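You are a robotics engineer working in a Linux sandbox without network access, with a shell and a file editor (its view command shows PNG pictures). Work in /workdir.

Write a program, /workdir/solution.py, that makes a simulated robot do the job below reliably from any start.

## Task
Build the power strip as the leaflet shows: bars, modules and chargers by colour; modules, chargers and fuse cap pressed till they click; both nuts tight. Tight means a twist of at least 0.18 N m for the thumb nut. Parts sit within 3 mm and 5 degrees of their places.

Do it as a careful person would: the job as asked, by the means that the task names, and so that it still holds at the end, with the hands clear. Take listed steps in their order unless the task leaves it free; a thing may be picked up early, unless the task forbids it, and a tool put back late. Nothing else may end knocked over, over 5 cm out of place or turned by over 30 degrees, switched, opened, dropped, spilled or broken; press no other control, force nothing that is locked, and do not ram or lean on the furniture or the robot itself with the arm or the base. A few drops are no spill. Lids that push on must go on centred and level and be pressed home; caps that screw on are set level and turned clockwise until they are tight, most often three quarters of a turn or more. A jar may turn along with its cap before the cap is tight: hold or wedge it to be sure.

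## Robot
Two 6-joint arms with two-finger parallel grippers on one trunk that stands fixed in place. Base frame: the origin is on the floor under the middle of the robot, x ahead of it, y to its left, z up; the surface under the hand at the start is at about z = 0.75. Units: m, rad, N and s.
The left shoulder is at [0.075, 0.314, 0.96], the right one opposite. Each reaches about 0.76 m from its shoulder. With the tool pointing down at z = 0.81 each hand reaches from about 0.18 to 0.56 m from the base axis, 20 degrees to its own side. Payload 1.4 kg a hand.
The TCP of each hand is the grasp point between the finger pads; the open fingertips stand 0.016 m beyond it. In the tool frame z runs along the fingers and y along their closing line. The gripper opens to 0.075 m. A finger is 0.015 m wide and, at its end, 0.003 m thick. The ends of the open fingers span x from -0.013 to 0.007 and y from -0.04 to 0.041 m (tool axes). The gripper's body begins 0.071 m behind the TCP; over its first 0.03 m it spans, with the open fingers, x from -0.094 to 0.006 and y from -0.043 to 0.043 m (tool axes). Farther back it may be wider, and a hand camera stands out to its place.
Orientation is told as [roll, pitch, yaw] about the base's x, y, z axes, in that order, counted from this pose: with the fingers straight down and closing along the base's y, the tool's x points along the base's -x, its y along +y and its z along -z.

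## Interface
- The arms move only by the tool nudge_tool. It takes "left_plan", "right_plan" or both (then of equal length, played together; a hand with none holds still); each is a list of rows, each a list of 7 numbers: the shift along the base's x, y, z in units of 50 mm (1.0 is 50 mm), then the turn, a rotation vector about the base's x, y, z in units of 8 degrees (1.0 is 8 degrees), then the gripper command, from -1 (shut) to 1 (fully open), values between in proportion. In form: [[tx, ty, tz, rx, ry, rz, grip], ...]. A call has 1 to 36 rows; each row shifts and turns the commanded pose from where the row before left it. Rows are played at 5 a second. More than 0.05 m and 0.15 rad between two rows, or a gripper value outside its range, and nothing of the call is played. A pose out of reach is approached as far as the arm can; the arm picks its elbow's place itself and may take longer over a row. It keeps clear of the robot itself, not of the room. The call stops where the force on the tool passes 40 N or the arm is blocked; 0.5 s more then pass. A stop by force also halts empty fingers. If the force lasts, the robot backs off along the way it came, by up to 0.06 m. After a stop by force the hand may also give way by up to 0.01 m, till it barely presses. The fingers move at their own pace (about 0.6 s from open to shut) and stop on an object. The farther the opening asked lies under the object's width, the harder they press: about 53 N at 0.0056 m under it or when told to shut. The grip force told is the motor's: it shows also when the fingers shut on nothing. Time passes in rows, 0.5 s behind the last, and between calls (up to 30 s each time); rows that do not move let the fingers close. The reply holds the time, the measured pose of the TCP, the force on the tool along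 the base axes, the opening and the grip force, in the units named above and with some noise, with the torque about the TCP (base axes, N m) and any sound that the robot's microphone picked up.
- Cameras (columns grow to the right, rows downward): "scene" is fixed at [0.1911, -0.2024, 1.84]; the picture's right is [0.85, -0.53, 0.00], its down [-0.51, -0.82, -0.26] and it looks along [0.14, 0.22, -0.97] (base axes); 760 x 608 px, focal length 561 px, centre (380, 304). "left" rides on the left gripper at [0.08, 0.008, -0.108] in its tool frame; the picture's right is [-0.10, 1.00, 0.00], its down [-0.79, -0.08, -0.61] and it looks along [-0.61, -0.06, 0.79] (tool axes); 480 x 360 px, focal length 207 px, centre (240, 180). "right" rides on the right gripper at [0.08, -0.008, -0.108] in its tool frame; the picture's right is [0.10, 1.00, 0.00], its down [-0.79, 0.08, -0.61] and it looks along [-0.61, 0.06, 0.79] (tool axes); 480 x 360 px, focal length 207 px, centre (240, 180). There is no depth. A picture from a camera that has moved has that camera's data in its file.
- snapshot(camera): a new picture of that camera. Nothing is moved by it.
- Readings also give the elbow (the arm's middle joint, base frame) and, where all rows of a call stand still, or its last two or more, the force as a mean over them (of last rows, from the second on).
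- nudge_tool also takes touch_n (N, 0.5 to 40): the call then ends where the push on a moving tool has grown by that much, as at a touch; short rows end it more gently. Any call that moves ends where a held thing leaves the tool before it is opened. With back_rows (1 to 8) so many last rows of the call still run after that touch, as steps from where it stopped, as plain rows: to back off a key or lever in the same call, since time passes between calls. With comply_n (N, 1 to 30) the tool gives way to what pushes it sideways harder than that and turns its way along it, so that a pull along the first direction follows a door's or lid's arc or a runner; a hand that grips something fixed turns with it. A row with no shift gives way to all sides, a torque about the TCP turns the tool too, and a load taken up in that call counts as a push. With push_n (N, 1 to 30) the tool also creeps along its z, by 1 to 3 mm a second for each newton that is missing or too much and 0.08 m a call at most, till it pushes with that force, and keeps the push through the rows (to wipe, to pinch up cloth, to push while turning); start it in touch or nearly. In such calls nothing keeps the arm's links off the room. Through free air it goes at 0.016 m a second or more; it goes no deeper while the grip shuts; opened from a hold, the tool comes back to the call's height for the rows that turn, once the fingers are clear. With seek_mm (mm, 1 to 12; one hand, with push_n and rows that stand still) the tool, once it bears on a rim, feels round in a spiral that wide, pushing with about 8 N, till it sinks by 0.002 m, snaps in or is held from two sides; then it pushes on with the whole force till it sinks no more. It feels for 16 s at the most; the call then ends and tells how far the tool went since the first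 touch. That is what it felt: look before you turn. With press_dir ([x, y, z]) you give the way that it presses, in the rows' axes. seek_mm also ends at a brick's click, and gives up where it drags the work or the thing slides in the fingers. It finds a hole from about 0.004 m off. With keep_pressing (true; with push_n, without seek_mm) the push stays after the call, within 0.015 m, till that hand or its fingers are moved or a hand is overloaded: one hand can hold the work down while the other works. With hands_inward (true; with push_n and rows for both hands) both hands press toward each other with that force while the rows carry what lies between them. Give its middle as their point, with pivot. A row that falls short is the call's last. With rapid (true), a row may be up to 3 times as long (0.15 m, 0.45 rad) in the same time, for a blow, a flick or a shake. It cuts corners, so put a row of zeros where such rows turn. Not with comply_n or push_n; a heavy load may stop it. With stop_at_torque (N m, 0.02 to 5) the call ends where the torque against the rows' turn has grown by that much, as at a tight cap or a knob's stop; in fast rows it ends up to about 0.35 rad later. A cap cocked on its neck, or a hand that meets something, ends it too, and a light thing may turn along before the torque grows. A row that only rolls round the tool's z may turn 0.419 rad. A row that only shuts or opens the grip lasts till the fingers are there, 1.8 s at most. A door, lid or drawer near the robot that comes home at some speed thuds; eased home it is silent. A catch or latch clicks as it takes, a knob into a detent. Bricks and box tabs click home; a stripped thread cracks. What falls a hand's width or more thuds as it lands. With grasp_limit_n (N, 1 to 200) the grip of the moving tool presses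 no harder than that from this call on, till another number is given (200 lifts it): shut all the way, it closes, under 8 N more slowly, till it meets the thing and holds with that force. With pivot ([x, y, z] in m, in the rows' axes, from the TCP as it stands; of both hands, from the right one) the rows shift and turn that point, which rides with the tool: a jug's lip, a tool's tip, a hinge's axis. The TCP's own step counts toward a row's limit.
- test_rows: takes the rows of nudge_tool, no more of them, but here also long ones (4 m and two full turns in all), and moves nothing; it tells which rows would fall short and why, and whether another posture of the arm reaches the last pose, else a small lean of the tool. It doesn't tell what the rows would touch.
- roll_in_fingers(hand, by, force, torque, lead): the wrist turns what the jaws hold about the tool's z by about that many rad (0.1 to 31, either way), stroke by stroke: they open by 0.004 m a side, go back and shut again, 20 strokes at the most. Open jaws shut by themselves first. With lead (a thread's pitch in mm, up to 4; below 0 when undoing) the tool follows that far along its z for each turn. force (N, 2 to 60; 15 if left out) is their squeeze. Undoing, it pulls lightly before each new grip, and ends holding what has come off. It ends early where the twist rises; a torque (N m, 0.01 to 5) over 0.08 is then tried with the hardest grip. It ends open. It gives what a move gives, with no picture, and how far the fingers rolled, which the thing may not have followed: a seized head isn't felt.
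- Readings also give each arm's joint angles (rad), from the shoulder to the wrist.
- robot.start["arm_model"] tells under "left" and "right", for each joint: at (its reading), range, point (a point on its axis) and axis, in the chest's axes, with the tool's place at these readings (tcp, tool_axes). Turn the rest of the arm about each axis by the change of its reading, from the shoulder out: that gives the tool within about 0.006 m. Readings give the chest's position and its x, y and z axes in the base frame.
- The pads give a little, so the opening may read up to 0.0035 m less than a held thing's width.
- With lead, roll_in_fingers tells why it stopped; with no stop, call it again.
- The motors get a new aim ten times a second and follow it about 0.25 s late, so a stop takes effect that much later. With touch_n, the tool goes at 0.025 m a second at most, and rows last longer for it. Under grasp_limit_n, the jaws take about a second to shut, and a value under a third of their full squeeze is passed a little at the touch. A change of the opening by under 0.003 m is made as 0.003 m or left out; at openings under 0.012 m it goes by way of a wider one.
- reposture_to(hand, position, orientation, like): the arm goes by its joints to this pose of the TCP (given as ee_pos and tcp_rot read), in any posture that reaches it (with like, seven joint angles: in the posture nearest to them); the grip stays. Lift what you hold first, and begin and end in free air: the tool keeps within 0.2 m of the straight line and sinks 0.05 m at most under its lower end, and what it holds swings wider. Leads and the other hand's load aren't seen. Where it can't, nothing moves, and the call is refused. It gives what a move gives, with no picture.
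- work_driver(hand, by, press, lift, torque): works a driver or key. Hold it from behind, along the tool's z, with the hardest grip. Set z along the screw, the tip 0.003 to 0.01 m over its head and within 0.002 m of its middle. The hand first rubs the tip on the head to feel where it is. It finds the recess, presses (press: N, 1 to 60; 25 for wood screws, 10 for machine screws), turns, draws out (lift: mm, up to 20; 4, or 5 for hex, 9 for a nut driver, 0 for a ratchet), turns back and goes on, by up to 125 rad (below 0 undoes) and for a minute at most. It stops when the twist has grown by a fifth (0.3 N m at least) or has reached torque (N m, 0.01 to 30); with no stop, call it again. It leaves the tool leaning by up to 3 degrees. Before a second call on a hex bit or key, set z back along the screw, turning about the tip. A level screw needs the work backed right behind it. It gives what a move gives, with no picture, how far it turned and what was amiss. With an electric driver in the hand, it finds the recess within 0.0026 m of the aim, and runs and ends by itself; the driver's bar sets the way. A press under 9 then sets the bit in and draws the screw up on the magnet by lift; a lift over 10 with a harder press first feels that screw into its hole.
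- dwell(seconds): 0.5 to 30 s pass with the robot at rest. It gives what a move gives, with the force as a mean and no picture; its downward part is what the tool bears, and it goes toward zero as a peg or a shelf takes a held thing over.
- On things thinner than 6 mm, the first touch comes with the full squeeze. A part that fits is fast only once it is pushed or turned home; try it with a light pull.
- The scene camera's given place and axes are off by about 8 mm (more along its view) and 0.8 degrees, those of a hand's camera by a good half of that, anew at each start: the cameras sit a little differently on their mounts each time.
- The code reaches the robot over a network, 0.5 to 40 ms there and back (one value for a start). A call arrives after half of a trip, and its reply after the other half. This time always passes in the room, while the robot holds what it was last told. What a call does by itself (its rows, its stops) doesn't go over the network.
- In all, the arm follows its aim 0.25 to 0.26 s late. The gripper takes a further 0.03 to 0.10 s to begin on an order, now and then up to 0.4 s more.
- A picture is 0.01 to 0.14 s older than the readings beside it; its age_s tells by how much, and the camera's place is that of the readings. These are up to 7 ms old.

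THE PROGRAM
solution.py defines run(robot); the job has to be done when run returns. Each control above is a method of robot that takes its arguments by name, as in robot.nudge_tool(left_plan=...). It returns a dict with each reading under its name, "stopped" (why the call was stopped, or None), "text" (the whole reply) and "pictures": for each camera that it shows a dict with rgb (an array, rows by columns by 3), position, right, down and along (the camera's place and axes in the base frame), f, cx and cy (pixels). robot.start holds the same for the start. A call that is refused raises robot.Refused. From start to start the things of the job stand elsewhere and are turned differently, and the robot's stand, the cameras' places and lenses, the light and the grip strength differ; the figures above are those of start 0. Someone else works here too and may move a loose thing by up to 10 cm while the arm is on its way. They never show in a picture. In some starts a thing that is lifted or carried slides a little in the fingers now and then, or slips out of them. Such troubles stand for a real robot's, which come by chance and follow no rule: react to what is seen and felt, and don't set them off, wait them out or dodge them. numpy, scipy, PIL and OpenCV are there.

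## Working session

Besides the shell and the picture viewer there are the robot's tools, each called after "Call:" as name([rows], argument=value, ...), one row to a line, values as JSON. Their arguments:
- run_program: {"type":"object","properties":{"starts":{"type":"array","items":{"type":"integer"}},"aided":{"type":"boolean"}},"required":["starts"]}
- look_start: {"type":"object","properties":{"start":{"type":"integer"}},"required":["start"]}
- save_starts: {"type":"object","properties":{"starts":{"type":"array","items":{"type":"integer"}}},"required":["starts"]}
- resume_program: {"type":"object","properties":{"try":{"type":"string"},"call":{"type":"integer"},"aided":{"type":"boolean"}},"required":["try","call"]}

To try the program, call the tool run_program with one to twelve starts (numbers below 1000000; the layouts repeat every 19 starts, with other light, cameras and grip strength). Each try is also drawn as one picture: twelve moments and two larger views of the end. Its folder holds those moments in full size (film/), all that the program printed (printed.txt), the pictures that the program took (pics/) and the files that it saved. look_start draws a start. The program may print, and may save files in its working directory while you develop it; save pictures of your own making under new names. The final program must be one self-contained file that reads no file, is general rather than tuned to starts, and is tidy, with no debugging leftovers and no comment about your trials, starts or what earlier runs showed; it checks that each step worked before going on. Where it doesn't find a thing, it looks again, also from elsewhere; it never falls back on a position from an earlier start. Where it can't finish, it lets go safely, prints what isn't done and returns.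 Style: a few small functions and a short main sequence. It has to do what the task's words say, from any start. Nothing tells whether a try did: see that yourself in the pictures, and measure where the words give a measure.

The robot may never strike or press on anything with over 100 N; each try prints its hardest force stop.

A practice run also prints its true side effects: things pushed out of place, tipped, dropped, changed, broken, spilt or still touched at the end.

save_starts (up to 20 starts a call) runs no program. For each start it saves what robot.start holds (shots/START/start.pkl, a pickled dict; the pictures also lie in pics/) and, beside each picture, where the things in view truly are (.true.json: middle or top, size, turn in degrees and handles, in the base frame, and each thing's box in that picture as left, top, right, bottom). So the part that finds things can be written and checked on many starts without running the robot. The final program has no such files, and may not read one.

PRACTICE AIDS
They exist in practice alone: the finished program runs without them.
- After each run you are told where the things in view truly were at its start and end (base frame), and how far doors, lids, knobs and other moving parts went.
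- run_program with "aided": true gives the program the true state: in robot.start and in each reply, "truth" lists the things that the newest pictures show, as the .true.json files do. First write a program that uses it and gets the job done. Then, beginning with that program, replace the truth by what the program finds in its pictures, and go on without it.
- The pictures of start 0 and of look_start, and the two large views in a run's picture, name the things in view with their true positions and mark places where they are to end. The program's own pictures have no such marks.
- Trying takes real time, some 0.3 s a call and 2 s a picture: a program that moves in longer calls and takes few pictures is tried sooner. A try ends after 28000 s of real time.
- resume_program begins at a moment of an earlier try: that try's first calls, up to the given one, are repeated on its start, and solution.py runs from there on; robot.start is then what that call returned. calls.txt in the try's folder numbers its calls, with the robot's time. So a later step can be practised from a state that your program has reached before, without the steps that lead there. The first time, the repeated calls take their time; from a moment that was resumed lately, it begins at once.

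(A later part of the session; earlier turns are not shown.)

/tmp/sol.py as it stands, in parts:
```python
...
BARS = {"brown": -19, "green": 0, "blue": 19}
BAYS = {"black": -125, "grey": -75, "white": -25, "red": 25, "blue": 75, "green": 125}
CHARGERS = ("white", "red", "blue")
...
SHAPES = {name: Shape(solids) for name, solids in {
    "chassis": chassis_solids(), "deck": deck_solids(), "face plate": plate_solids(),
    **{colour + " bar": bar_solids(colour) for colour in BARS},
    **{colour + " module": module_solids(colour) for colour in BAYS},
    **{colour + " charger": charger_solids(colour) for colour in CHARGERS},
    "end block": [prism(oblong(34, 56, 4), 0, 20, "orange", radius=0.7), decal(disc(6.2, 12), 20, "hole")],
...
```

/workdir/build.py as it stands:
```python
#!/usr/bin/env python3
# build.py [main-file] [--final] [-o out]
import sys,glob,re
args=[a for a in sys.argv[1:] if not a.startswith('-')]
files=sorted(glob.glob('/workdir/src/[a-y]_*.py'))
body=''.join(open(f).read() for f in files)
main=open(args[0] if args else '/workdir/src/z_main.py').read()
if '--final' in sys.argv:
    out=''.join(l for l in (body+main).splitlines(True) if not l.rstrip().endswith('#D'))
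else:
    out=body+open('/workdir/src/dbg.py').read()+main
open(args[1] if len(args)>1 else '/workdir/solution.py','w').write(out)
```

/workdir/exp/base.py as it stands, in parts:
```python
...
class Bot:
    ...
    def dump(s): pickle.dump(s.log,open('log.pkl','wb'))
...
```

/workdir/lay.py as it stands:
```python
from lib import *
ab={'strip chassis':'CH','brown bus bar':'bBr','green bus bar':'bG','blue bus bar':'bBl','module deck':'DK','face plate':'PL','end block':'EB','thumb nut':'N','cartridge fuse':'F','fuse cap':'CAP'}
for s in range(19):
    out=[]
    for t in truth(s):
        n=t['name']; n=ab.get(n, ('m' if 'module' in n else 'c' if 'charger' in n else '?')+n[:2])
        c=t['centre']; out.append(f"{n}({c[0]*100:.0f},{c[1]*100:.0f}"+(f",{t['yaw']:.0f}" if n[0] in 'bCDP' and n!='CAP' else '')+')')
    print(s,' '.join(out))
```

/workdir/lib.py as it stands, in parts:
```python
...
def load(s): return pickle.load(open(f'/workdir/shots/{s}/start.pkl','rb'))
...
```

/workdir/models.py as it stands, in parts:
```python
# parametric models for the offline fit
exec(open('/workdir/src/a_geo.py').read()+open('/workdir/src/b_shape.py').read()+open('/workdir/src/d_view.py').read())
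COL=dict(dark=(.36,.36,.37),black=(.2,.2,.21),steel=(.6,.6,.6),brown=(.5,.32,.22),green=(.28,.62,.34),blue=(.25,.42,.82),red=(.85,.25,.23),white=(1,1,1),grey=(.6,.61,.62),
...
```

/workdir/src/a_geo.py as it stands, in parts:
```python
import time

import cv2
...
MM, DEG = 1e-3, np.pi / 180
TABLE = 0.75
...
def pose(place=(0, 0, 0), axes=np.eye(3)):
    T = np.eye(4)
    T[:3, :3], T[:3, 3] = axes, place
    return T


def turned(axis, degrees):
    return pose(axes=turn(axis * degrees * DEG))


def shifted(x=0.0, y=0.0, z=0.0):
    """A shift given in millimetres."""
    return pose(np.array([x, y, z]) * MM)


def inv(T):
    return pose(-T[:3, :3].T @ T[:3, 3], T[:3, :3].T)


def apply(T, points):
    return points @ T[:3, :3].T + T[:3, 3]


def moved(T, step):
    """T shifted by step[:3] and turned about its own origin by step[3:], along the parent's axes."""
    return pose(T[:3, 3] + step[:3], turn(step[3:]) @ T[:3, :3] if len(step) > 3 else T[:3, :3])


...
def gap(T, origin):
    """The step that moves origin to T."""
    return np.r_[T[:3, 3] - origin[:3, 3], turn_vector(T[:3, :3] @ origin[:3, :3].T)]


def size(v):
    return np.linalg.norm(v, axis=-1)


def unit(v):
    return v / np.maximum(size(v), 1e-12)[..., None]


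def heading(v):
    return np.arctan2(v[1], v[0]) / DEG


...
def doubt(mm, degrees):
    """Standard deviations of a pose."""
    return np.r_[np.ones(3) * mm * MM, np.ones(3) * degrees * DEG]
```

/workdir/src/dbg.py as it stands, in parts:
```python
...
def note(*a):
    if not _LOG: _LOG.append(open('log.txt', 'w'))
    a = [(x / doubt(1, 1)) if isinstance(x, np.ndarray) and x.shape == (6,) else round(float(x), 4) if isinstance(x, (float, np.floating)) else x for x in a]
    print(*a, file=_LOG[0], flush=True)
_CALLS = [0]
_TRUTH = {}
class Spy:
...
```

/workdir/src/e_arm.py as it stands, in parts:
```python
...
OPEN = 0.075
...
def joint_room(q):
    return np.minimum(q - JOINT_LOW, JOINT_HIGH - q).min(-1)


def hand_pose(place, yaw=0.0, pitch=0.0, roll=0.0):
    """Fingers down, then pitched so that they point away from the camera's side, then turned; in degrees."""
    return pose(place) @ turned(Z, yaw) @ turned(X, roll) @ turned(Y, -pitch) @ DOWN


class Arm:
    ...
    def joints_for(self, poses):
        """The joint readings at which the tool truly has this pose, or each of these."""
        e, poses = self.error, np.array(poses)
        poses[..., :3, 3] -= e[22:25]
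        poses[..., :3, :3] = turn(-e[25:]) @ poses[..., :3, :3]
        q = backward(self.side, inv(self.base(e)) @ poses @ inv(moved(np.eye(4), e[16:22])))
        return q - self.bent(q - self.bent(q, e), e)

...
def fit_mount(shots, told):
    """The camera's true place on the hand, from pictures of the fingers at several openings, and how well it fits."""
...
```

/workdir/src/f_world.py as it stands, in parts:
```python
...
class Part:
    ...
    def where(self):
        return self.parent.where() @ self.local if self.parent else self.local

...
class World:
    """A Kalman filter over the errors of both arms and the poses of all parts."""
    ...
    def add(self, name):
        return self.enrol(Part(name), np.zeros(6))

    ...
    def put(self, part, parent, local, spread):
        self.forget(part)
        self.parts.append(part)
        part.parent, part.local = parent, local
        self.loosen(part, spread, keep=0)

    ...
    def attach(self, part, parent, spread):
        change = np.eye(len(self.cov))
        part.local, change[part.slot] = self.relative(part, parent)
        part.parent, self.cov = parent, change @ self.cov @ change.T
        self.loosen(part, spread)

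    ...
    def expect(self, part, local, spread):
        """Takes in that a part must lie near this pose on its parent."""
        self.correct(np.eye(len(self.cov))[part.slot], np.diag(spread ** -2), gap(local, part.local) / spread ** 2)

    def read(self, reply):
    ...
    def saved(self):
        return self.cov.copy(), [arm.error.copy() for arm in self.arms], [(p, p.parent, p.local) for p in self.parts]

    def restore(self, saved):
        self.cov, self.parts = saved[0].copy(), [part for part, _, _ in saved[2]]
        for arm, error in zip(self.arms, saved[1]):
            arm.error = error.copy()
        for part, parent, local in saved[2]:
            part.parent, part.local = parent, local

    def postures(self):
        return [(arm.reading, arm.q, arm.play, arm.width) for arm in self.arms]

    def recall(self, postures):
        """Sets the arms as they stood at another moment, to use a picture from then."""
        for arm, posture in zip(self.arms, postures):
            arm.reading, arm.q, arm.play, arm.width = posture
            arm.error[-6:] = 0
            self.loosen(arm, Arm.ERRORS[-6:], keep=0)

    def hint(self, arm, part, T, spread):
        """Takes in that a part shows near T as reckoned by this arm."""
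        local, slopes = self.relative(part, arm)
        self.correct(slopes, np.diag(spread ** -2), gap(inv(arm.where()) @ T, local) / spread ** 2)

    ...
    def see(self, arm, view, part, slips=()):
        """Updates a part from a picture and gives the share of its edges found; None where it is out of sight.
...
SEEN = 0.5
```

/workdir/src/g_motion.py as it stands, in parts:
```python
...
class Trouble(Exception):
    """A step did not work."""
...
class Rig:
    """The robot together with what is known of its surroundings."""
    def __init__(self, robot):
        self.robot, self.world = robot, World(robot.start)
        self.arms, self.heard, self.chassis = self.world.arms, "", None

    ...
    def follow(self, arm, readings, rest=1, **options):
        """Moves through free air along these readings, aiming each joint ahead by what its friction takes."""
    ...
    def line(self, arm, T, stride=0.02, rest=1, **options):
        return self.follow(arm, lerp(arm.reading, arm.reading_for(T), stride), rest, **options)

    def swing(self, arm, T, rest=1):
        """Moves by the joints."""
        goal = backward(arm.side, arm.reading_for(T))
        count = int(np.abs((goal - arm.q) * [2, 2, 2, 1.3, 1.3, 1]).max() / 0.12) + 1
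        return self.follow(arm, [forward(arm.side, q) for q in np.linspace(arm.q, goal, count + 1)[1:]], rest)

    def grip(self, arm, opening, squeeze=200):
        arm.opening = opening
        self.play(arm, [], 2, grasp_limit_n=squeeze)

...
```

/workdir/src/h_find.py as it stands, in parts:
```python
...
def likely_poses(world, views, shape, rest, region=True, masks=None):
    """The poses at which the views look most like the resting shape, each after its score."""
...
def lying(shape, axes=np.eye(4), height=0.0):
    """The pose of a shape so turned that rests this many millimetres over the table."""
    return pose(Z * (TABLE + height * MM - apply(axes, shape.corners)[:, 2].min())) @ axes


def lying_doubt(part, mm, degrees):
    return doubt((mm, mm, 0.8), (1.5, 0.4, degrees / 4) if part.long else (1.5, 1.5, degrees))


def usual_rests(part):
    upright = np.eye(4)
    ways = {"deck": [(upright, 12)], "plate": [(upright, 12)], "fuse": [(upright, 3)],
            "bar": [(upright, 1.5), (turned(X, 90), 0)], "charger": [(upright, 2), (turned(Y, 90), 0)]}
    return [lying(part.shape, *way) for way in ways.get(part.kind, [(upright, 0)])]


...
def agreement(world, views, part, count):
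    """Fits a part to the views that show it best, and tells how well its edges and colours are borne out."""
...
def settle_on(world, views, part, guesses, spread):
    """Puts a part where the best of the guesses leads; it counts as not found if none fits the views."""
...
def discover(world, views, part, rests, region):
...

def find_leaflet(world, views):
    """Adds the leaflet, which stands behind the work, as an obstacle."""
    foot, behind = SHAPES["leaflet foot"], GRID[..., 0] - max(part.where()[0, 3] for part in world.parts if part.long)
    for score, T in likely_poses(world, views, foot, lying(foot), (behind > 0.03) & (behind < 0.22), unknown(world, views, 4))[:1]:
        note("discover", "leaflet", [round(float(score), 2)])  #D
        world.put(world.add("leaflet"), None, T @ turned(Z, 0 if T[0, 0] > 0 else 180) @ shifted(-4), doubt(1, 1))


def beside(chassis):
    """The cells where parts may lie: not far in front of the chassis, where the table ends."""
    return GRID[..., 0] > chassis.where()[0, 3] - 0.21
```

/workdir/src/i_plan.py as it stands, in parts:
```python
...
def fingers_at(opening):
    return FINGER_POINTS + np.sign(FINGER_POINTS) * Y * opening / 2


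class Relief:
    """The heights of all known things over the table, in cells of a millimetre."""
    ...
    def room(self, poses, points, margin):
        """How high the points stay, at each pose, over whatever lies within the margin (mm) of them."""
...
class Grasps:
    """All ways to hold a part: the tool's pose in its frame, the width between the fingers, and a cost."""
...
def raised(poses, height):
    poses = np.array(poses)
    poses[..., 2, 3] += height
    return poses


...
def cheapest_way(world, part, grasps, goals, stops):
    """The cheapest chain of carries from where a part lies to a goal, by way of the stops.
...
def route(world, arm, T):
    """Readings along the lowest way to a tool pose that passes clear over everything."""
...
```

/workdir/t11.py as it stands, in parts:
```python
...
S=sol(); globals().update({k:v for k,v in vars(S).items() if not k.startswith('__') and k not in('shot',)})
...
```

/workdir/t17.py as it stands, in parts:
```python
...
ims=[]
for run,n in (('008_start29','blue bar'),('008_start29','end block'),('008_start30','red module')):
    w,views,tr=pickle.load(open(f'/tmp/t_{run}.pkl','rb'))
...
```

```bash
cd /workdir; cat lib.py t11.py t12.py; cat exp/e5.py; ls runs runs/008* | head -60
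```

```text
import pickle, json, numpy as np, cv2
def load(s): return pickle.load(open(f'/workdir/shots/{s}/start.pkl','rb'))
def truth(s):
    T={}
    for c in ('scene','left','right'):
        for t in json.load(open(f'/workdir/shots/{s}/pics/000_{c}.true.json'))['things']:
            T[(t['name'],tuple(t['centre']))]=t
    return list(T.values())
def proj(p,P):
    d=np.asarray(P,float)-p['position']
    z=d@p['along']
    return np.stack([p['cx']+p['f']*(d@p['right'])/z,p['cy']+p['f']*(d@p['down'])/z],-1)
def ortho(p,x0,x1,y0,y1,z,res):
    xs=np.arange(x1,x0,-res); ys=np.arange(y1,y0,-res)
    Y,X=np.meshgrid(ys,xs)
    uv=proj(p,np.stack([X,Y,np.full_like(X,z)],-1)).astype(np.float32)
    return cv2.remap(p['rgb'],uv[...,0]-.5,uv[...,1]-.5,cv2.INTER_CUBIC)
def save(n,im): cv2.imwrite('/workdir/v/'+n,np.ascontiguousarray(im[...,::-1]) if im.ndim==3 else im)
def readpic(path):
    p=json.load(open(path.replace('.png','.json')))
    p={k:(np.array(v) if isinstance(v,list) else v) for k,v in p.items()}
    p['rgb']=cv2.imread(path)[...,::-1].copy()
    return p
def montage(ims,cols):
    h=max(i.shape[0] for i in ims); w=max(i.shape[1] for i in ims)
    rows=(len(ims)+cols-1)//cols
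    M=np.zeros((rows*h,cols*w,3),np.uint8)
    for k,i in enumerate(ims):
        M[k//cols*h:k//cols*h+i.shape[0],k%cols*w:k%cols*w+i.shape[1]]=i
    return M
def shots(run):
    out=[]
    with open(f'/workdir/runs/{run}/shots.pkl','rb') as f:
        while True:
            try: d=pickle.load(f)
            except EOFError: break
            d['pic']['rgb']=cv2.imdecode(d['pic']['rgb'],1); out.append(d)
    return out
def sol(main='exp/e5.py'):
    import subprocess,sys,importlib
    subprocess.run(f'python3 /workdir/build.py {main} /tmp/sol.py',shell=True); sys.path.insert(0,'/tmp')
    return importlib.import_module('sol')
from lib import *
import sys,time
S=sol(); globals().update({k:v for k,v in vars(S).items() if not k.startswith('__') and k not in('shot',)})
def replay(run):
    sh=shots(run); s=int(run.split('start')[1])%19
    w=World(load(s)); views=[]
    for d in sh:
        arm=w.arms[d['arm']=='right']
        views.append(View(d['pic'],arm,[(a['reading'],a['q'],a['play'],a['width']) for a in d['arms']]))
    for k,arm in enumerate(w.arms):
        arm.mount,share=fit_mount([(v,v.postures[k][3]) for v in views if v.arm is arm and v.postures[k][3]>.01],sh[0]['arms'][k]['mount'])
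    T={}
    for d in sh:
        for t in d['truth']: T[(t['name'],tuple(np.round(t['centre'],2)))]=t
    return w,views,list(T.values())
def show(im): return (np.clip(im[...,:3]@np.linalg.inv(OPPONENT).T*.85,0,1)*255).astype(np.uint8)[::-1,::-1]
if __name__=='__main__':
  for run in sys.argv[1:]:
    w,views,tr=replay(run)
    print(run,tr[0]['centre'],tr[0]['yaw'])
    for i,v in enumerate(views):
        if i%11 not in(3,4,6,7): continue
        t=time.time(); im=overview(w,[v],TABLE+.006)
        c=likely_poses(im,SHAPES['chassis'],pose([0,0,TABLE]),TABLE+.006,2)
        print(i,[(round(float(a),2),T[:2,3]*1e3,round(turn_vector(T[:3,:3])[2]/DEG)) for a,T in c],round(time.time()-t,1))
from t11 import *
LOG=[]
S.note=lambda *a:LOG.append(a)
NM={'strip chassis':'chassis','module deck':'deck','fuse module':'black module','lamp module':'grey module','usb module':'green module','cartridge fuse':'fuse'}
def nm(n): return NM.get(n,n.replace(' bus','').replace(' socket','').replace(' test',''))
def calib(run,verbose=True):
    w,views,tr=replay(run); ch=w.add('chassis'); t0=time.time()
    for arm in w.arms:
        mine=[v for v in views if v.arm is arm]
        if len(mine)>11: mine=mine[3:]
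        for v in mine[7::-1]:
            before=w.saved()
            T=likely_poses(w,[v],SHAPES['chassis'],pose([0,0,TABLE]))[0][1]
            if ch not in w.parts: w.put(ch,None,T,doubt((50,50,.1),(.02,.02,20)))
            w.hint(arm,ch,T,doubt(7,4))
            if (w.see(arm,v,ch) or 0)>.55 and agreement(w,[u for u in mine if u is not v],ch,9)>.6: break
            w.restore(before)
    if verbose: print(run,'err',(ch.where()[:2,3]-tr[0]['centre'][:2])*1e3,round(turn_vector(ch.where()[:3,:3])[2]/DEG,1),tr[0]['yaw'],round(time.time()-t0,1))
    return w,views,tr
NAMES=['deck','face plate']+[c+' module' for c in ('red','blue','green','black','grey')]+['end block']*2+[c+' bar' for c in BARS]+['fuse cap','leaflet','thumb nut','thumb nut','white module','red charger','blue charger','charger holder','fuse holder','white charger']
def full(run,verbose=False):
    w,views,tr=calib(run); t0=time.time(); info={}; top=beside(w.parts[0])
    for n in NAMES:
        LOG.clear(); t=time.time()
        if n=='leaflet':
            find_leaflet(w,views); info[w.parts[-1]]=(0,[1]); print('  leaflet',[a[2] for a in LOG]); continue
        p=w.add(n)
        seeds=[pose([*q.where()[:2,3],TABLE])@turned(Z,np.arctan2(*q.where()[1::-1,0])/DEG)@shifted(x) for q in w.parts if q.kind=='charger' and q.where()[2,2]>.9 for x in (-58,0,58)] if n=='charger holder' else []
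        ok=(seeds and settle_on(w,views,p,seeds,lying_doubt(p,4,15))) or discover(w,views,p,usual_rests(p),top)
        g=[round(float(a[3]),2) for a in LOG if a[0]=='guess']
        info[p]=([a[2][:4] for a in LOG if a[0]=='discover'],g,round(time.time()-t,1))
        if not ok: print('  MISSING',n,info[p][0],max(g))
    off=w.parts[0].where()[:2,3]-tr[0]['centre'][:2]; print('  off',off*1e3,round(time.time()-t0))
    for p in w.parts[1:]:
        c=apply(p.where(),(p.shape.low+p.shape.high)/2)-[*off,0]
        m=sorted([t for t in tr if nm(t['name'])==p.name],key=lambda t:size(c-t['centre']))
        yaw=np.arctan2(p.where()[1,0],p.where()[0,0])/DEG
        e=(c-m[0]['centre'])*1e3 if m else None; ey=(yaw-m[0]['yaw']+90)%180-90 if m and p.kind not in('nut','cap','charger') else 0
        if verbose or (m and (len(m)>1 or p.kind!='nut') and (size(e)>9 or abs(ey)>4)) or max(info[p][1])<.62: print('  ',p.name,c*1e3,e,round(ey),info[p][0],max(info[p][1]),np.argmax(info[p][1]))
    a=np.ascontiguousarray(np.uint8(np.clip(overview(w,views,TABLE+.005)[::-1,::-1,[0,0,0]]/.6+BLANK,0,1)*220)); a[~top[::-1,::-1],1]//=2
    for p in w.parts:
        c=apply(p.where(),p.shape.corners); cv2.polylines(a,[cv2.convexHull(np.int32(np.c_[599.5-(c[:,1]+.73)/CELL,359.5-(c[:,0]-.08)/CELL]))],True,(255,0,0))
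    save(f'det_{run}.png',a)
    pickle.dump((w,views,tr),open(f'/tmp/w_{run}.pkl','wb')) if [v.slopes.clear() for v in views] else 0
    return w,views,tr
if __name__=='__main__':
    import glob
    import io,contextlib
    from multiprocessing import Pool
    def one(run):
        with contextlib.redirect_stdout(io.StringIO()) as f: full(run,len(sys.argv)==2)
        return f.getvalue()
    for o in Pool(2).imap(one,sys.argv[1:] or sorted(r[5:] for r in glob.glob('runs/00[78]_*'))): print(o,end='',flush=True)
def run(robot):
    robot=Spy(robot); rig=Rig(robot)
    c=np.array(robot.start['truth'][0]['centre'])
    for arm in rig.arms:
        rig.swing(arm,hand_pose([.26,arm.side*.48,.95],arm.side*20))
    for arm in rig.arms:
        s=arm.side
        shots=[]
        for k,(x,y,z,yaw,pitch) in enumerate(((.29,.46,.93,0,-6),(.43,.46,.93,10,6),(.55,.42,.93,10,20),(.53,.22,.93,0,14),(.41,.29,.93,0,0),(.29,.26,.93,0,-6),(.32,.08,.94,0,-4),(.46,.08,.94,-10,10))):
            T=hand_pose([x,s*y,z],s*yaw,pitch)
            arm.opening=(.075,.055,.035,.015)[k%4]
            rig.swing(arm,T,rest=2); shots.append((rig.view(arm),arm.width))
        t=time.time(); M,share=fit_mount(shots,arm.mount); note('mount',gap(M,arm.mount),share,time.time()-t)
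        for x,y,z,yaw,pitch in ((-.03,.10,.88,-80,10),(-.05,.02,.90,-130,5),(-.03,.12,.88,45,5)):
            T=hand_pose([min(c[0]+x,.47),np.clip(c[1]*s+y,.06,1)*s,z],s*yaw,pitch)
            if joint_room(backward(s,T))>0:
                rig.swing(arm,T,rest=2); rig.view(arm)
        rig.swing(arm,hand_pose([.26,arm.side*.48,.95],arm.side*20))
runs:
002_start1
003_start0
004_start0
004_start12
004_start3
005_start0
006_start3
007_start19
007_start20
007_start22
007_start26
008_start24
008_start25
008_start27
008_start28
008_start29
008_start30
008_start33
008_start36
008_start37

runs/008_start24:
calls.txt
film
film.png
log.txt
pics
printed.txt
shots.pkl
solution.py

runs/008_start25:
calls.txt
film
film.png
log.txt
pics
printed.txt
shots.pkl
solution.py

runs/008_start27:
calls.txt
film
film.png
log.txt
pics
printed.txt
shots.pkl
solution.py

runs/008_start28:
calls.txt
film
film.png
log.txt
pics
printed.txt
shots.pkl
```

```bash
cd /workdir && python3 lay.py | head -80; cat t13.py t14.py
```

```text
0 CH(39,12,-87) bBr(58,30,-89) bG(53,31,-87) bBl(46,31,-87) DK(52,-8,-87) PL(28,11,-86) EB(28,-13) EB(31,-35) mfu(31,49) mla(32,39) mwh(22,50) mre(40,38) mbl(25,42) mus(32,57) N(26,-28) N(29,-23)
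1 CH(54,-3,-87) bBr(65,16,-87) bG(68,16,-87) bBl(61,16,-87) DK(67,-19,-91) PL(40,-3,-84) EB(42,-28) EB(66,-44) mfu(44,31) mla(48,24) mwh(45,37) mre(55,25) mbl(38,21) mus(53,39) N(57,-32) N(46,-52)
2 CH(39,-3,-87) bBr(50,16,-87) bG(53,16,-87) bBl(46,16,-87) DK(54,-20,-94) PL(25,-8,-82) EB(36,-26) EB(33,-45) F(40,31) mfu(25,27) mla(31,27) mwh(23,37) mre(40,23) mbl(25,18) mus(41,47) N(30,-37)
3 CH(44,2,-87) bBr(55,21,-87) bG(61,21,-87) bBl(51,21,-87) DK(57,-18,-87) PL(30,1,-85) EB(32,-41) EB(48,-29) mfu(37,39) mla(37,27) mwh(28,40) mre(44,29) mbl(30,26) mus(45,50) N(35,-25) N(34,-30)
4 CH(38,12,-88) bBr(50,31,-87) bG(53,31,-87) bBl(46,31,-87) DK(56,-4,-86) PL(28,11,-84) EB(26,-12) EB(32,-20) F(40,46) mfu(32,44) mla(32,37) mwh(22,55) mre(40,37) mbl(25,39) mus(47,63) N(44,-17)
5 CH(54,-8,-87) bBr(65,11,-87) bG(68,11,-87) bBl(61,11,-87) DK(67,-25,-88) PL(42,-8,-87) EB(40,-36) EB(40,-43) F(55,26) mfu(50,29) mla(47,18) mwh(40,28) mre(55,16) mbl(40,19) mus(40,36) N(66,-52)
6 CH(44,2,-87) bBr(55,21,-87) bG(61,21,-89) bBl(51,21,-87) DK(56,-14,-83) PL(32,2,-87) EB(45,-48) EB(30,-22) F(45,36) mfu(36,34) mla(39,26) mwh(34,43) mre(45,28) mbl(29,27) mus(31,51) N(53,-38)
7 CH(33,6,95) bBr(45,26,-87) bG(51,27,-84) bBl(41,26,-87) DK(47,-13,-90) PL(20,6,-84) EB(41,-40) EB(33,-44) F(35,41) mfu(28,43) mla(29,34) mre(35,30) mus(42,46) N(38,-22) CAP(28,52) cwh(26,-41)
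8 CH(43,-9,-88) bBr(55,11,-87) bG(58,11,-87) bBl(51,11,-87) DK(57,-28,-87) PL(33,-12,-87) EB(34,-37) EB(34,-49) mfu(46,34) mla(37,17) mwh(31,25) mre(44,19) mbl(31,12) mus(26,36) N(66,-35) N(50,-55)
9 CH(48,4,-87) bBr(60,21,-87) bG(64,21,-87) bBl(56,21,-87) DK(62,-19,-91) PL(37,2,-87) EB(38,-22) EB(37,-40) F(50,36) mfu(39,36) mla(42,29) mwh(44,43) mre(50,31) mbl(36,27) mus(57,50) N(54,-28)
10 CH(49,12,-87) bBr(60,31,-87) bG(68,27,-99) bBl(56,31,-87) DK(62,-8,-90) PL(37,11,-86) EB(39,-13) EB(39,-35) F(50,46) mfu(44,49) mla(41,40) mwh(34,46) mre(51,40) mbl(34,38) mus(33,59) N(46,-11)
11 CH(49,-3,-87) bBr(68,11,-88) bG(63,16,-80) bBl(56,16,-87) DK(62,-27,-84) PL(35,-3,-84) EB(37,-29) EB(42,-55) F(50,31) mfu(44,33) mla(40,23) mwh(34,32) mre(49,21) mbl(34,21) mus(50,44) N(53,-32)
12 CH(38,-2,-86) bBr(50,16,-87) bG(55,17,-88) bBl(46,16,-87) DK(53,-27,-79) PL(26,-4,-82) EB(30,-27) EB(41,-51) F(40,31) mfu(34,31) mla(32,23) mwh(23,32) mre(40,23) mbl(25,22) mus(28,41) N(30,-34)
13 CH(39,-3,-87) bBr(50,16,-87) bG(58,12,-95) bBl(46,16,-87) DK(51,-23,-89) PL(28,-3,-88) EB(27,-35) EB(33,-43) F(40,31) mfu(32,34) mla(32,24) mwh(22,30) mre(40,22) mbl(25,22) mus(25,40) N(43,-39)
14 CH(44,-8,-87) bBr(55,11,-87) bG(60,9,-95) bBl(51,11,-87) DK(58,-28,-89) PL(31,-13,-86) EB(33,-42) EB(32,-55) mfu(31,23) mla(38,21) mwh(29,32) mre(45,18) mbl(30,12) mus(42,34) N(52,-56) N(43,-55)
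15 CH(38,4,-85) bBr(50,21,-87) bG(54,21,-94) bBl(46,21,-87) DK(52,-15,-93) PL(27,2,-87) EB(29,-28) EB(29,-40) F(40,36) mfu(33,35) mla(34,28) mwh(24,35) mre(41,30) mbl(25,25) mus(42,44) N(41,-45)
16 CH(48,5,-87) bBr(60,26,-87) bG(63,26,-87) bBl(56,26,-87) DK(62,-13,-87) PL(37,6,-87) EB(37,-32) EB(37,-17) F(50,41) mfu(40,39) mla(43,30) mwh(32,41) mre(50,32) mbl(32,34) mus(41,49) N(62,-38)
17 CH(39,-8,-87) bBr(50,11,-87) bG(56,8,-94) bBl(46,11,-87) DK(52,-29,-87) PL(25,-9,-84) EB(28,-41) EB(28,-54) mfu(44,31) mla(33,18) mwh(22,31) mre(40,18) mbl(25,19) mus(25,38) N(72,-22) N(45,-56)
18 CH(54,-3,-87) bBr(65,16,-87) bG(71,19,-82) bBl(61,16,-87) DK(66,-23,-93) PL(41,-7,-86) EB(40,-33) EB(41,-46) F(55,31) mfu(51,36) mla(40,24) mwh(37,32) mre(54,22) mbl(38,17) mus(52,46) N(57,-33)
from t11 import *
def overlay(w,v,T,half=45,sc=5,parts=None,rgb=None):
    C=camera_of(w,v); c=v.pixels(apply(inv(C),T)); x0,y0=np.round(c-half).astype(int)
    im=(np.clip(v.rgb*.85,0,1)**.8*255).astype(np.uint8)
    im=cv2.warpAffine(im,np.float32([[sc,0,-x0*sc],[0,sc,-y0*sc]]),(2*half*sc,2*half*sc),flags=cv2.INTER_CUBIC)
    for p in parts or w.parts:
        L=inv(C)@p.where(); e=visible_edges(v,p.shape,L,w.scene(C,p))
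        for u in (v.pixels(apply(L,e.points))-[x0,y0])*sc: cv2.circle(im,tuple(np.round(u*8).astype(int)),6,(255,0,255),-1,cv2.LINE_AA,3)
    return im
if __name__=='__main__':
    w,views,tr=pickle.load(open('/tmp/w_008_start25.pkl','rb'))
    rc=[p for p in w.parts if p.name=='red charger'][0]
    h=w.add('charger holder'); T=pose([*rc.where()[:2,3],TABLE])@turned(Z,-86.5)@shifted(55); w.put(h,None,T,doubt(1,1))
    fh=[p for p in w.parts if p.name=='fuse holder'][0]
    f=w.add('fuse'); w.put(f,None,fh.where()@shifted(z=3),doubt(1,1))
    ims=[overlay(w,v,T[:3,3],75,3) for v in best_views(w,views,h)[:3]]+[overlay(w,v,fh.where()[:3,3]+[0,0,.01],28,8) for v in best_views(w,views,fh)[:3]]
    save('a.png',montage(ims,3))
from t12 import *
import glob,collections
from multiprocessing import Pool
S.colour_fit=lambda *a:1.0
def truthworld(run):
    w,views,tr=calib(run,False); off=w.parts[0].where()[:2,3]-tr[0]['centre'][:2]
    for t in tr[1:]:
        n=nm(t['name'])
        if n not in SHAPES or n=='fuse' or 'charger' in n: continue
        p=w.add(n); R=turned(Z,t['yaw'])@(turned(X,90) if p.kind=='bar' and t['centre'][2]<.755 else np.eye(4))
        w.put(p,None,pose(np.array(t['centre'])+[*off,0])@R@pose(-(p.shape.low+p.shape.high)/2),lying_doubt(p,4,4))
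    for p in sorted(w.parts[1:],key=lambda p:p.kind=='bar'): agreement(w,views,p,4)
    for v in views: v.slopes.clear()
    pickle.dump((w,views,tr),open(f'/tmp/t_{run}.pkl','wb'))
    out=[]
    for p in w.parts:
        for v in best_views(w,views,p)[:3]:
            C=camera_of(w,v); T=inv(C)@p.where(); shape=p.shape
            inner=shape.body.min(0)+np.ptp(shape.body,axis=0)*np.random.uniform(.1,.9,(600,3)); px=v.pixels(apply(T,inner)); px=px[v.inside(px)]
            d,so=shape.cast(T,v.rays(px)); ok=d<first_hit(v,w.scene(C,p),px)[0]
            seen=v.rgb[tuple(px[ok].round().astype(int).T[::-1])]; want=shape.colours[so[ok]]
            for cn,c in COLOURS.items():
                m=(want==c).all(1)
                if m.sum()>25: out.append((p.name,cn,np.median(seen[m],0),np.mean(size(unit(seen[m]+.06)-unit(np.add(c,.06)))<.19)))
    return out
if __name__=='__main__':
    D=collections.defaultdict(list)
    for o in Pool(2).map(truthworld,sorted(r[5:] for r in glob.glob('runs/00[78]_*'))):
        for a,b,c,f in o: D[a,b].append([*c,f])
    np.set_printoptions(precision=2)
    for k,v in sorted(D.items()):
        v=np.array(v); c=v[:,:3]; l=size(c+.06)/size(np.add(COLOURS[k[1]],.06))
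        print(k,len(v),np.median(c,0),'light',np.percentile(l,[2,50,98]),'ok',np.percentile(v[:,3],[2,50]))
```

View /workdir/start0/pics/000_scene.png

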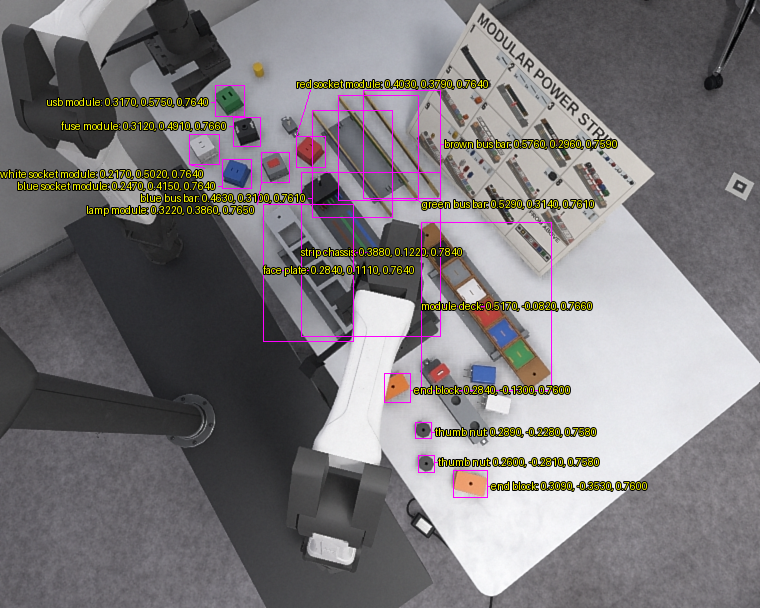

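```bash
cd /workdir && cat > src/j_survey.py <<'EOF'
# ---------------------------------------------------------------- looking around

# Where the left hand looks from (x, y, z, yaw, pitch); the right hand mirrors it.
LOOKOUTS = [(0.29, 0.46, 0.93, 0, -6), (0.43, 0.46, 0.93, 10, 6), (0.55, 0.42, 0.93, 10, 20), (0.53, 0.22, 0.93, 0, 14),
            (0.41, 0.29, 0.93, 0, 0), (0.29, 0.26, 0.93, 0, -6), (0.32, 0.08, 0.94, 0, -4), (0.46, 0.08, 0.94, -10, 10)]
PARKED = (0.26, 0.48, 0.95, 20, 0)
KIT = ["deck", "face plate", "red module", "blue module", "green module", "black module", "grey module", "end block", "end block",
       "brown bar", "green bar", "blue bar", "fuse cap", "leaflet", "thumb nut", "thumb nut", "white module", "red charger",
       "blue charger", "charger holder", "fuse holder", "white charger"]


def lookout(arm, x, y, z, yaw, pitch):
    return hand_pose([x, arm.side * y, z], arm.side * yaw, pitch)


def find_chassis(rig, arm, views):
    """Finds the chassis in one arm's views, which also measures that arm's errors."""
    world, chassis = rig.world, rig.chassis
    for view in views[::-1]:
        before = world.saved()
        for _, T in likely_poses(world, [view], chassis.shape, lying(chassis.shape))[:1]:
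            if chassis not in world.parts:
                world.put(chassis, None, T, doubt((50, 50, 0.1), (0.02, 0.02, 20)))
            world.hint(arm, chassis, T, doubt(7, 4))
            if (world.see(arm, view, chassis) or 0) > 0.55 and agreement(world, [v for v in views if v is not view], chassis, 9) > 0.6:
                return True
        world.restore(before)
    return False


def survey(rig, arm):
    """Looks over one half of the table, and measures the hand camera's place and the arm's errors on the way."""
    views = []
    for place, opening in zip(LOOKOUTS, [OPEN, 0.055, 0.035, 0.015] * 2):
        arm.opening = opening
        rig.swing(arm, lookout(arm, *place), rest=2)
        views.append((rig.view(arm), arm.width))
    arm.mount, views = fit_mount(views, arm.mount)[0], [view for view, _ in views]
    with rig.world.looking_back():
        if not find_chassis(rig, arm, views):
            raise Trouble("the chassis was not found")
    x, y = rig.chassis.where()[:2, 3]
    for ahead, aside, *rest in ((-0.03, 0.10, 0.88, -80, 10), (-0.05, 0.02, 0.90, -130, 5), (-0.03, 0.12, 0.88, 45, 5)):
        T = lookout(arm, min(x + ahead, 0.47), max(y * arm.side + aside, 0.06), *rest)
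        if joint_room(arm.joints_for(T)) > 0:
            rig.swing(arm, T, rest=2)
            views.append(rig.view(arm))
            rig.world.see(arm, views[-1], rig.chassis)
    rig.swing(arm, lookout(arm, *PARKED))
    return views


def identify(rig, views, part, region=True):
    """Finds a part of the kit, resting in one of its usual ways, in the views."""
    world = rig.world
    with world.looking_back():
        if part.name == "leaflet":
            return find_leaflet(world, views, part)
        standing = [other.where() for other in world.parts if other.name in [c + " charger" for c in CHARGERS] and other.where()[2, 2] > 0.9]
        guesses = [pose([*T[:2, 3], TABLE]) @ turned(Z, heading(T[:3, 0])) @ shifted(x) for T in standing for x in (-58, 0, 58)]
        if part.name == "charger holder" and settle_on(world, views, part, guesses, lying_doubt(part, 4, 15)):
            return True
        return discover(world, views, part, usual_rests(part), beside(rig.chassis) & region)


def take_stock(rig):
    for arm in rig.arms:
        rig.swing(arm, lookout(arm, *PARKED))
    views = [view for arm in rig.arms for view in survey(rig, arm)]
    kit = [rig.world.add(name) for name in KIT]
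    for part in kit:
        identify(rig, views, part)
    return kit


EOF
python3 - <<'EOF'
import re
p='/workdir/src/f_world.py'; s=open(p).read()
s=s.replace('''    def hint(self, arm''','''    @contextmanager
    def looking_back(self):
        now = self.postures()
        yield
        self.recall(now)

    def hint(self, arm''')
open(p,'w').write(s)
p='/workdir/src/a_geo.py'; s=open(p).read()
s=s.replace("import time\n","import time  #D\nfrom contextlib import contextmanager\n")
open(p,'w').write(s)
p='/workdir/src/h_find.py'; s=open(p).read()
s=s.replace('def find_leaflet(world, views):','def find_leaflet(world, views, leaflet):').replace('world.put(world.add("leaflet"), None','world.put(leaflet, None')
open(p,'w').write(s)
p='/workdir/src/g_motion.py'; s=open(p).read()
s=s.replace('self.world.arms, "", None','self.world.arms, "", self.world.add("chassis")')
s=s.replace('''    def swing(self''','''    def reach(self, arm, T, tolerance=0.7 * MM, tries=4):
        """Moves straight to a pose, and corrects what is left."""
        for _ in range(tries):
            if size(gap(T, arm.where()) * [1, 1, 0.5, 0.05, 0.05, 0.05]) < tolerance or self.line(arm, T, 0.012):
                break

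    def swing(self''')
open(p,'w').write(s)
p='/workdir/src/dbg.py'; s=open(p).read()
s+='''import io, base64
class _P(pickle.Pickler):
    def persistent_id(s, o):
        if isinstance(o, type) and globals().get(o.__name__) is o and o.__module__ == World.__module__: return ('g', o.__name__)
        if isinstance(o, Shape): return ('s', [k for k, v in SHAPES.items() if v is o][0])
        if isinstance(o, Spy): return ('r', 0)
def keep(name, *state):
    with open('state_%d_%s.pkl' % (_CALLS[0], name.replace(' ', '_')), 'wb') as f: _P(f).dump((_CALLS[0], state))
    note('KEEP', _CALLS[0], name)
def revive(robot, data):
    class U(pickle.Unpickler):
        def persistent_load(s, p): return globals()[p[1]] if p[0] == 'g' else SHAPES[p[1]] if p[0] == 's' else robot
    _CALLS[0], state = U(io.BytesIO(data)).load()
    return state
_NM = {'strip chassis': 'chassis', 'module deck': 'deck', 'fuse module': 'black module', 'lamp module': 'grey module', 'usb module': 'green module', 'cartridge fuse': 'fuse'}
def _nm(n): return _NM.get(n, n.replace(' bus', '').replace(' socket', '').replace(' test', ''))
def told(part):
    c = apply(part.where(), (part.shape.low + part.shape.high) / 2)
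    m = sorted([t for t in _TRUTH.get('t') or [] if _nm(t['name']) == part.name], key=lambda t: size(c - t['centre']))
    note('  TRUE', part.name, 'est', c * 1e3, round(heading(part.where()[:3, 0]), 1), 'true', {k: v for k, v in m[0].items() if k not in ('name', 'box')} if m else None)
'''
open(p,'w').write(s)
p='/workdir/build.py'; s=open(p).read()
s=s.replace("    out=body+open('/workdir/src/dbg.py').read()+main","""    st=[a[8:] for a in sys.argv if a.startswith('--state=')]
    import base64,zlib
    out=body+open('/workdir/src/dbg.py').read()+'import zlib\\n_STATE=%s\\n'%('zlib.decompress(base64.b64decode(%r))'%base64.b64encode(zlib.compress(open(glob.glob(st[0])[0],'rb').read())) if st else None)+main""")
open(p,'w').write(s)
EOF
cat > src/k_skills.py <<'EOF'
# ---------------------------------------------------------------- picking up

def backed(hand, height):
    """A tool pose drawn up along the fingers' faces."""
    return moved(hand, unit(Z - hand[2, 1] * hand[:3, 1]) * height)


def travel(rig, arm, T):
    for other in rig.arms:
        if other is not arm and not other.held and size(gap(other.where(), lookout(other, *PARKED))[:3]) > 0.04:
            rig.follow(other, route(rig.world, other, lookout(other, *PARKED)))
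    if rig.follow(arm, route(rig.world, arm, T), rest=2):
        raise Trouble("the arm met something on its way")


def distance(part, point):
    inside = apply(inv(part.where()), point)
    return size(inside - np.clip(inside, part.shape.low, part.shape.high))


def slips(part):
    """How far a part may have got since it was last seen."""
    if isinstance(part.parent, Arm):
        return [doubt((3, 0.3, 3), (0.5, 6, 0.5))]
    return [] if part.parent else [doubt((4, 4, 0), (0, 0, 1.5 if part.long else 6))]


def look(rig, arm, *wanted):
    """Measures the things near a hand in a new picture. Tells whether the wanted ones are where they should be."""
    view, world = rig.view(arm), rig.world
    near = [p for p in world.parts if p.kind != "leaflet" and (p in wanted or distance(p, arm.where()[:3, 3]) < 0.08)]
    shares = {part: world.see(arm, view, part, slips(part)) for part in sorted(near, key=lambda part: part is not arm.held)}
    return all((shares[part] or 0) >= SEEN for part in wanted)


def pick(rig, arm, part, grasp, width):
    world = rig.world
    tips = apply(part.where() @ grasp, fingers_at(width))[:, 2].min()
    clear = apply(part.where(), part.shape.corners)[:, 2].max() - tips + 6 * MM
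    arm.opening = min(width + 0.025, OPEN)
    travel(rig, arm, backed(part.where() @ grasp, clear + 0.02))
    for _ in range(2):
        if not look(rig, arm, part):
            raise Trouble("it is not where it was")
        rig.reach(arm, backed(part.where() @ grasp, clear))
    hand, relief = part.where() @ grasp, Relief(world, [part])
    gapes = [gape for gape, margin in GAPES if relief.room(hand[None], fingers_at(width + gape), margin)[0] > 0]
    rig.grip(arm, min(width + max(gapes, default=GAPES[-1][0]), OPEN))
    rig.reach(arm, hand, MM)
    look(rig, arm); told(part)  #D
    rig.grip(arm, 0)
    if not -4.5 * MM < arm.width - width < 3 * MM:
        note("WIDTH")
    world.attach(part, arm, doubt((0.5, 4, 0.5), (3, 1, 5)))
    world.expect(part, inv(grasp), doubt((50, 0.5, 50), (1, 50, 1)))
    arm.held = part
    rig.line(arm, raised(arm.where(), 0.03), 0.006)
    look(rig, arm, part); told(part)
    note("in hand", gap(part.local, inv(grasp)))


def seats(name):
    """The poses on the chassis at which a part is in its place."""
    colour, kind = name.split()[0], name.split()[-1]
    if kind == "bar":
        return [shifted(0, BARS[colour], 15) @ turned(Z, yaw) @ turned(X, roll) for yaw in (0, 180) for roll in (0, 180)]
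    if kind == "deck":
        return [shifted(z=26)]
    if kind == "module":
        return [shifted(BAYS[colour], 0, 30) @ turned(Z, yaw) for yaw in (0, 180)]


EOF
cat > exp/e6.py <<'EOF'
def run(robot):
    robot=Spy(robot); rig=Rig(robot)
    kit=take_stock(rig); keep('stock',rig,kit)
    print([p.name for p in kit if p not in rig.world.parts])
    w=rig.world; ch=rig.chassis
    part=[p for p in kit if p.name=='brown bar'][0]
    G=Grasps(part); S=seats(part.name)
    cost,(arm,g,end)=cheapest_way(w,part,G,[ch.where()@s for s in S],[])
    pick(rig,arm,part,G.poses[g],G.widths[g]); keep('picked',rig,kit,arm,part,S[end])
    hand=lambda h: ch.where()@shifted(z=h)@S[end]@inv(part.local)
    travel(rig,arm,hand(45)); look(rig,arm,part,ch); told(part); told(ch)
    rig.reach(arm,hand(26)); look(rig,arm,part,ch); told(part)
    rig.reach(arm,hand(24)); look(rig,arm,part,ch); told(part)
    note('off',gap(inv(ch.where())@part.where(),S[end]))
    keep('over',rig,kit,arm,part,S[end])
EOF
export OMP_NUM_THREADS=1 OPENBLAS_NUM_THREADS=1
cat > t18.py <<'EOF'
from t11 import *
import glob
S.note=lambda *a:print(*a)
for f in sorted(glob.glob('/tmp/t_*.pkl'))[:4]:
    w,views,tr=pickle.load(open(f,'rb')); ch=w.parts[0]; print(f)
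    for part in w.parts:
        Se=seats(part.name)
        if not Se: continue
        t=time.time(); G=Grasps(part)
        cost,way=cheapest_way(w,part,G,[ch.where()@s for s in Se],[])
        if way:
            h=part.where()@G.poses[way[1]]
            print('   ',round(time.time()-t,2),len(G.poses),way[0].joints_for(h)/DEG, h[:3,2].round(2)*10)
        else: print('none',part.name)
EOF
ls /tmp/t_*.pkl | head -3; python3 t18.py
```

```text
/tmp/t_007_start19.pkl
/tmp/t_007_start20.pkl
/tmp/t_007_start22.pkl
/tmp/t_007_start19.pklTraceback (most recent call last):
  File "/workdir/t18.py", line 9, in <module>
    t=time.time(); G=Grasps(part)
                     ~~~~~~^^^^^^
  File "/tmp/sol.py", line 1037, in __init__
    pitches = range(-35, 36, 7) if part.long else range(-175, 181, 5) if part.kind == "charger" else range(-40, 46, 5)
                                   ^^^^^^^^^
AttributeError: 'Part' object has no attribute 'long'
```

```bash
cd /workdir && export OMP_NUM_THREADS=1 OPENBLAS_NUM_THREADS=1; sed -i 's#/tmp/t_\*#/tmp/w_*#' t18.py; python3 t18.py
```

```text
/tmp/w_007_start19.pkl
way deck 4.147622544006744 [(1, 97, 1)] 1 2
    0.14 660 [23.2 60.2 60.9 51.5 19.9 65. ] [-0.2  3.6 -9.3]
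way red module 3.0273643269419677 [(0, 98, 2)] 2 2
    0.05 144 [14.4 39.6 99.5 40.6 -1.4  3.3] [  0.1  -0.  -10. ]
way blue module 3.068374887147572 [(0, 8, 1)] 2 2
    0.05 144 [ 33.6  17.3 136.5  25.6  -1.1   3. ] [  0.1   0.  -10. ]
way green module 3.160021296402262 [(0, 81, 1)] 2 2
    0.05 144 [50.8 38.8 99.3 38.1  2.9 42.6] [ -0.    0.8 -10. ]
way black module 3.0673215021061684 [(0, 98, 2)] 2 2
    0.06 144 [ 33.1  31.4 113.7  34.9  -2.2 -45.4] [  0.1  -0.2 -10. ]
way grey module 3.0246212175208176 [(0, 98, 2)] 2 2
    0.06 144 [ 15.8  26.5 122.   31.7  -1.5 -23. ] [ -0.   -0.1 -10. ]
way brown bar 10.087897054081264 [(0, 23, 3)] 4 3
    0.22 748 [ 13.8  70.7  51.   57.4 -30.5  74.3] [ 1.3 -4.7 -8.8]
way green bar 3.3071044549100095 [(0, 93, 1)] 4 2
    0.18 748 [ 7.8 55.8 70.3 54.1 -1.5 84.2] [ -0.  -0. -10.]
way blue bar 3.3094204778257965 [(0, 93, 1)] 4 2
    0.19 748 [ 8.4 41.9 96.7 41.1 -1.5 83.5] [  0.1  -0.  -10. ]
way white module 3.047111504874292 [(0, 80, 1)] 2 2
    0.05 144 [ 59.   21.8 129.   28.2  -1.8  29.9] [  0.3  -0.  -10. ]
/tmp/w_007_start20.pkl
way deck 14.366525550352264 [(1, 273, 1)] 1 2
    0.07 660 [ 10.   73.8  37.   36.3  -3.3 -10.8] [ 5.8  0.4 -8.2]
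way red module 6.663447446276352 [(0, 106, 2)] 2 2
    0.04 144 [ -8.3  39.8 108.3  -7.   13.   18.7] [ 6.3  1.4 -7.6]
way blue module 6.3923089017883 [(1, 105, 2)] 2 2
    0.04 144 [ 60.3  71.4  41.4  38.2 -18.6 -28.3] [ 5.2  2.6 -8.1]
none green module
way black module 3.5354563667296923 [(0, 101, 2)] 2 2
    0.05 144 [  1.2  32.9 111.2  21.    2.2  11.9] [ 2.6  0.5 -9.6]
way grey module 4.177141373481703 [(0, 102, 2)] 2 2
    0.04 144 [ -6.   41.1  95.9  35.8 -19.8 -67.5] [ 0.8 -3.4 -9.4]
way brown bar 14.5771647214291 [(0, 709, 3)] 4 2
    0.11 748 [-12.3  71.6  40.9  45.4 -16.5 -72. ] [ 2.9 -3.4 -8.9]
way green bar 19.839495654883265 [(0, 728, 3)] 4 2
    0.1 748 [ -9.6  73.5  40.3  36.8 -23.6 -74.7] [ 3.8 -4.5 -8.1]
way white module 5.032035266384986 [(0, 104, 2)] 2 2
    0.04 144 [ 11.8  28.7 122.8  -1.3  -2.8  -1. ] [ 4.9  0.6 -8.7]
/tmp/w_007_start22.pkl
way deck 5.372131347689015 [(1, 97, 1)] 1 2
    0.1 660 [10.9 70.7 40.3 67.6 21.1 82.7] [-0.2  3.6 -9.3]
way red module 3.1134259381799323 [(0, 81, 1)] 2 2
    0.05 144 [ -2.2  38.2 101.1  31.    0.6   1. ] [  1.  -0. -10.]
way blue module 4.198378485732071 [(0, 101, 2)] 2 2
    0.04 144 [-11.1   8.  148.    9.6  12.2  49. ] [ 2.1  1.7 -9.6]
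way green module 4.534732225218495 [(0, 31, 2)] 2 2
    0.05 144 [ 32.3  40.1  98.4  25.7 -21.2 -59.4] [ 3.6 -2.1 -9.1]
way black module 3.0319900812073994 [(0, 98, 2)] 2 2
    0.05 144 [ 13.6  32.8 111.9  31.9   1.7 -20.9] [ -0.1   0.1 -10. ]
way grey module 3.0320100647441635 [(0, 98, 2)] 2 2
    0.05 144 [ -6.2  30.7 114.8  31.1   1.8   9.3] [ -0.1   0.2 -10. ]
way brown bar 3.211076882632324 [(0, 280, 3)] 4 2
    0.14 748 [-16.4  59.   63.8  51.3   1.7 -70.3] [  0.3   0.1 -10. ]
none green bar
way blue bar 3.2134929439103432 [(0, 280, 3)] 4 2
    0.14 748 [-17.7  51.6  78.   44.8   1.4 -69.2] [  0.2   0.1 -10. ]
way white module 3.090964954231494 [(0, 8, 1)] 2 2
    0.05 144 [ 31.4  19.4 134.8  24.1  -0.2  24.2] [ -0.2  -0.4 -10. ]
/tmp/w_007_start26.pkl
way deck 3.7210347875461673 [(1, 27, 1)] 1 2
    0.12 660 [  15.5   48.5   85.    48.8    4.  -105.8] [ -0.   0. -10.]
way red module 3.045357413956063 [(0, 26, 1)] 2 2
    0.05 144 [  2.3  29.2 117.3  33.8  -1.1   8.3] [  0.2   0.  -10. ]
way blue module 3.565191596829943 [(0, 96, 1)] 2 2
    0.04 144 [ 18.9  14.7 145.4  31.3  -1.5   5.1] [-1.6 -0.6 -9.8]
way green module 3.047192625672687 [(0, 98, 1)] 2 2
    0.05 144 [ 21.9  47.   85.9  48.2  -1.  -26.1] [  0.    0.1 -10. ]
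way black module 3.1803392291620813 [(0, 99, 1)] 2 2
    0.05 144 [ 28.1  19.8 132.5  23.5  -2.8 -19.9] [  1.    0.2 -10. ]
way grey module 3.087918270821746 [(0, 98, 1)] 2 2
    0.05 144 [  9.5  20.4 132.2  28.6  -0.9  -2.8] [  0.    0.1 -10. ]
way brown bar 3.1942648542142265 [(0, 280, 1)] 4 2
    0.19 748 [-10.6  40.7  99.3  40.2  -1.1 -70.6] [  0.2   0.  -10. ]
none green bar
way blue bar 3.1804508303924575 [(0, 280, 1)] 4 2
    0.19 748 [-11.9  35.1 109.4  35.5  -1.1 -69.3] [  0.2   0.  -10. ]
way white module 3.0967711402000804 [(0, 98, 1)] 2 2
    0.05 144 [ 52.2  15.7 139.5  26.5  -1.3  11.6] [ -0.   -0.1 -10. ]
```

```bash
cd /workdir && python3 build.py exp/e6.py && python3 -c "import ast;ast.parse(open('solution.py').read())"
```

```text
(no output)
```

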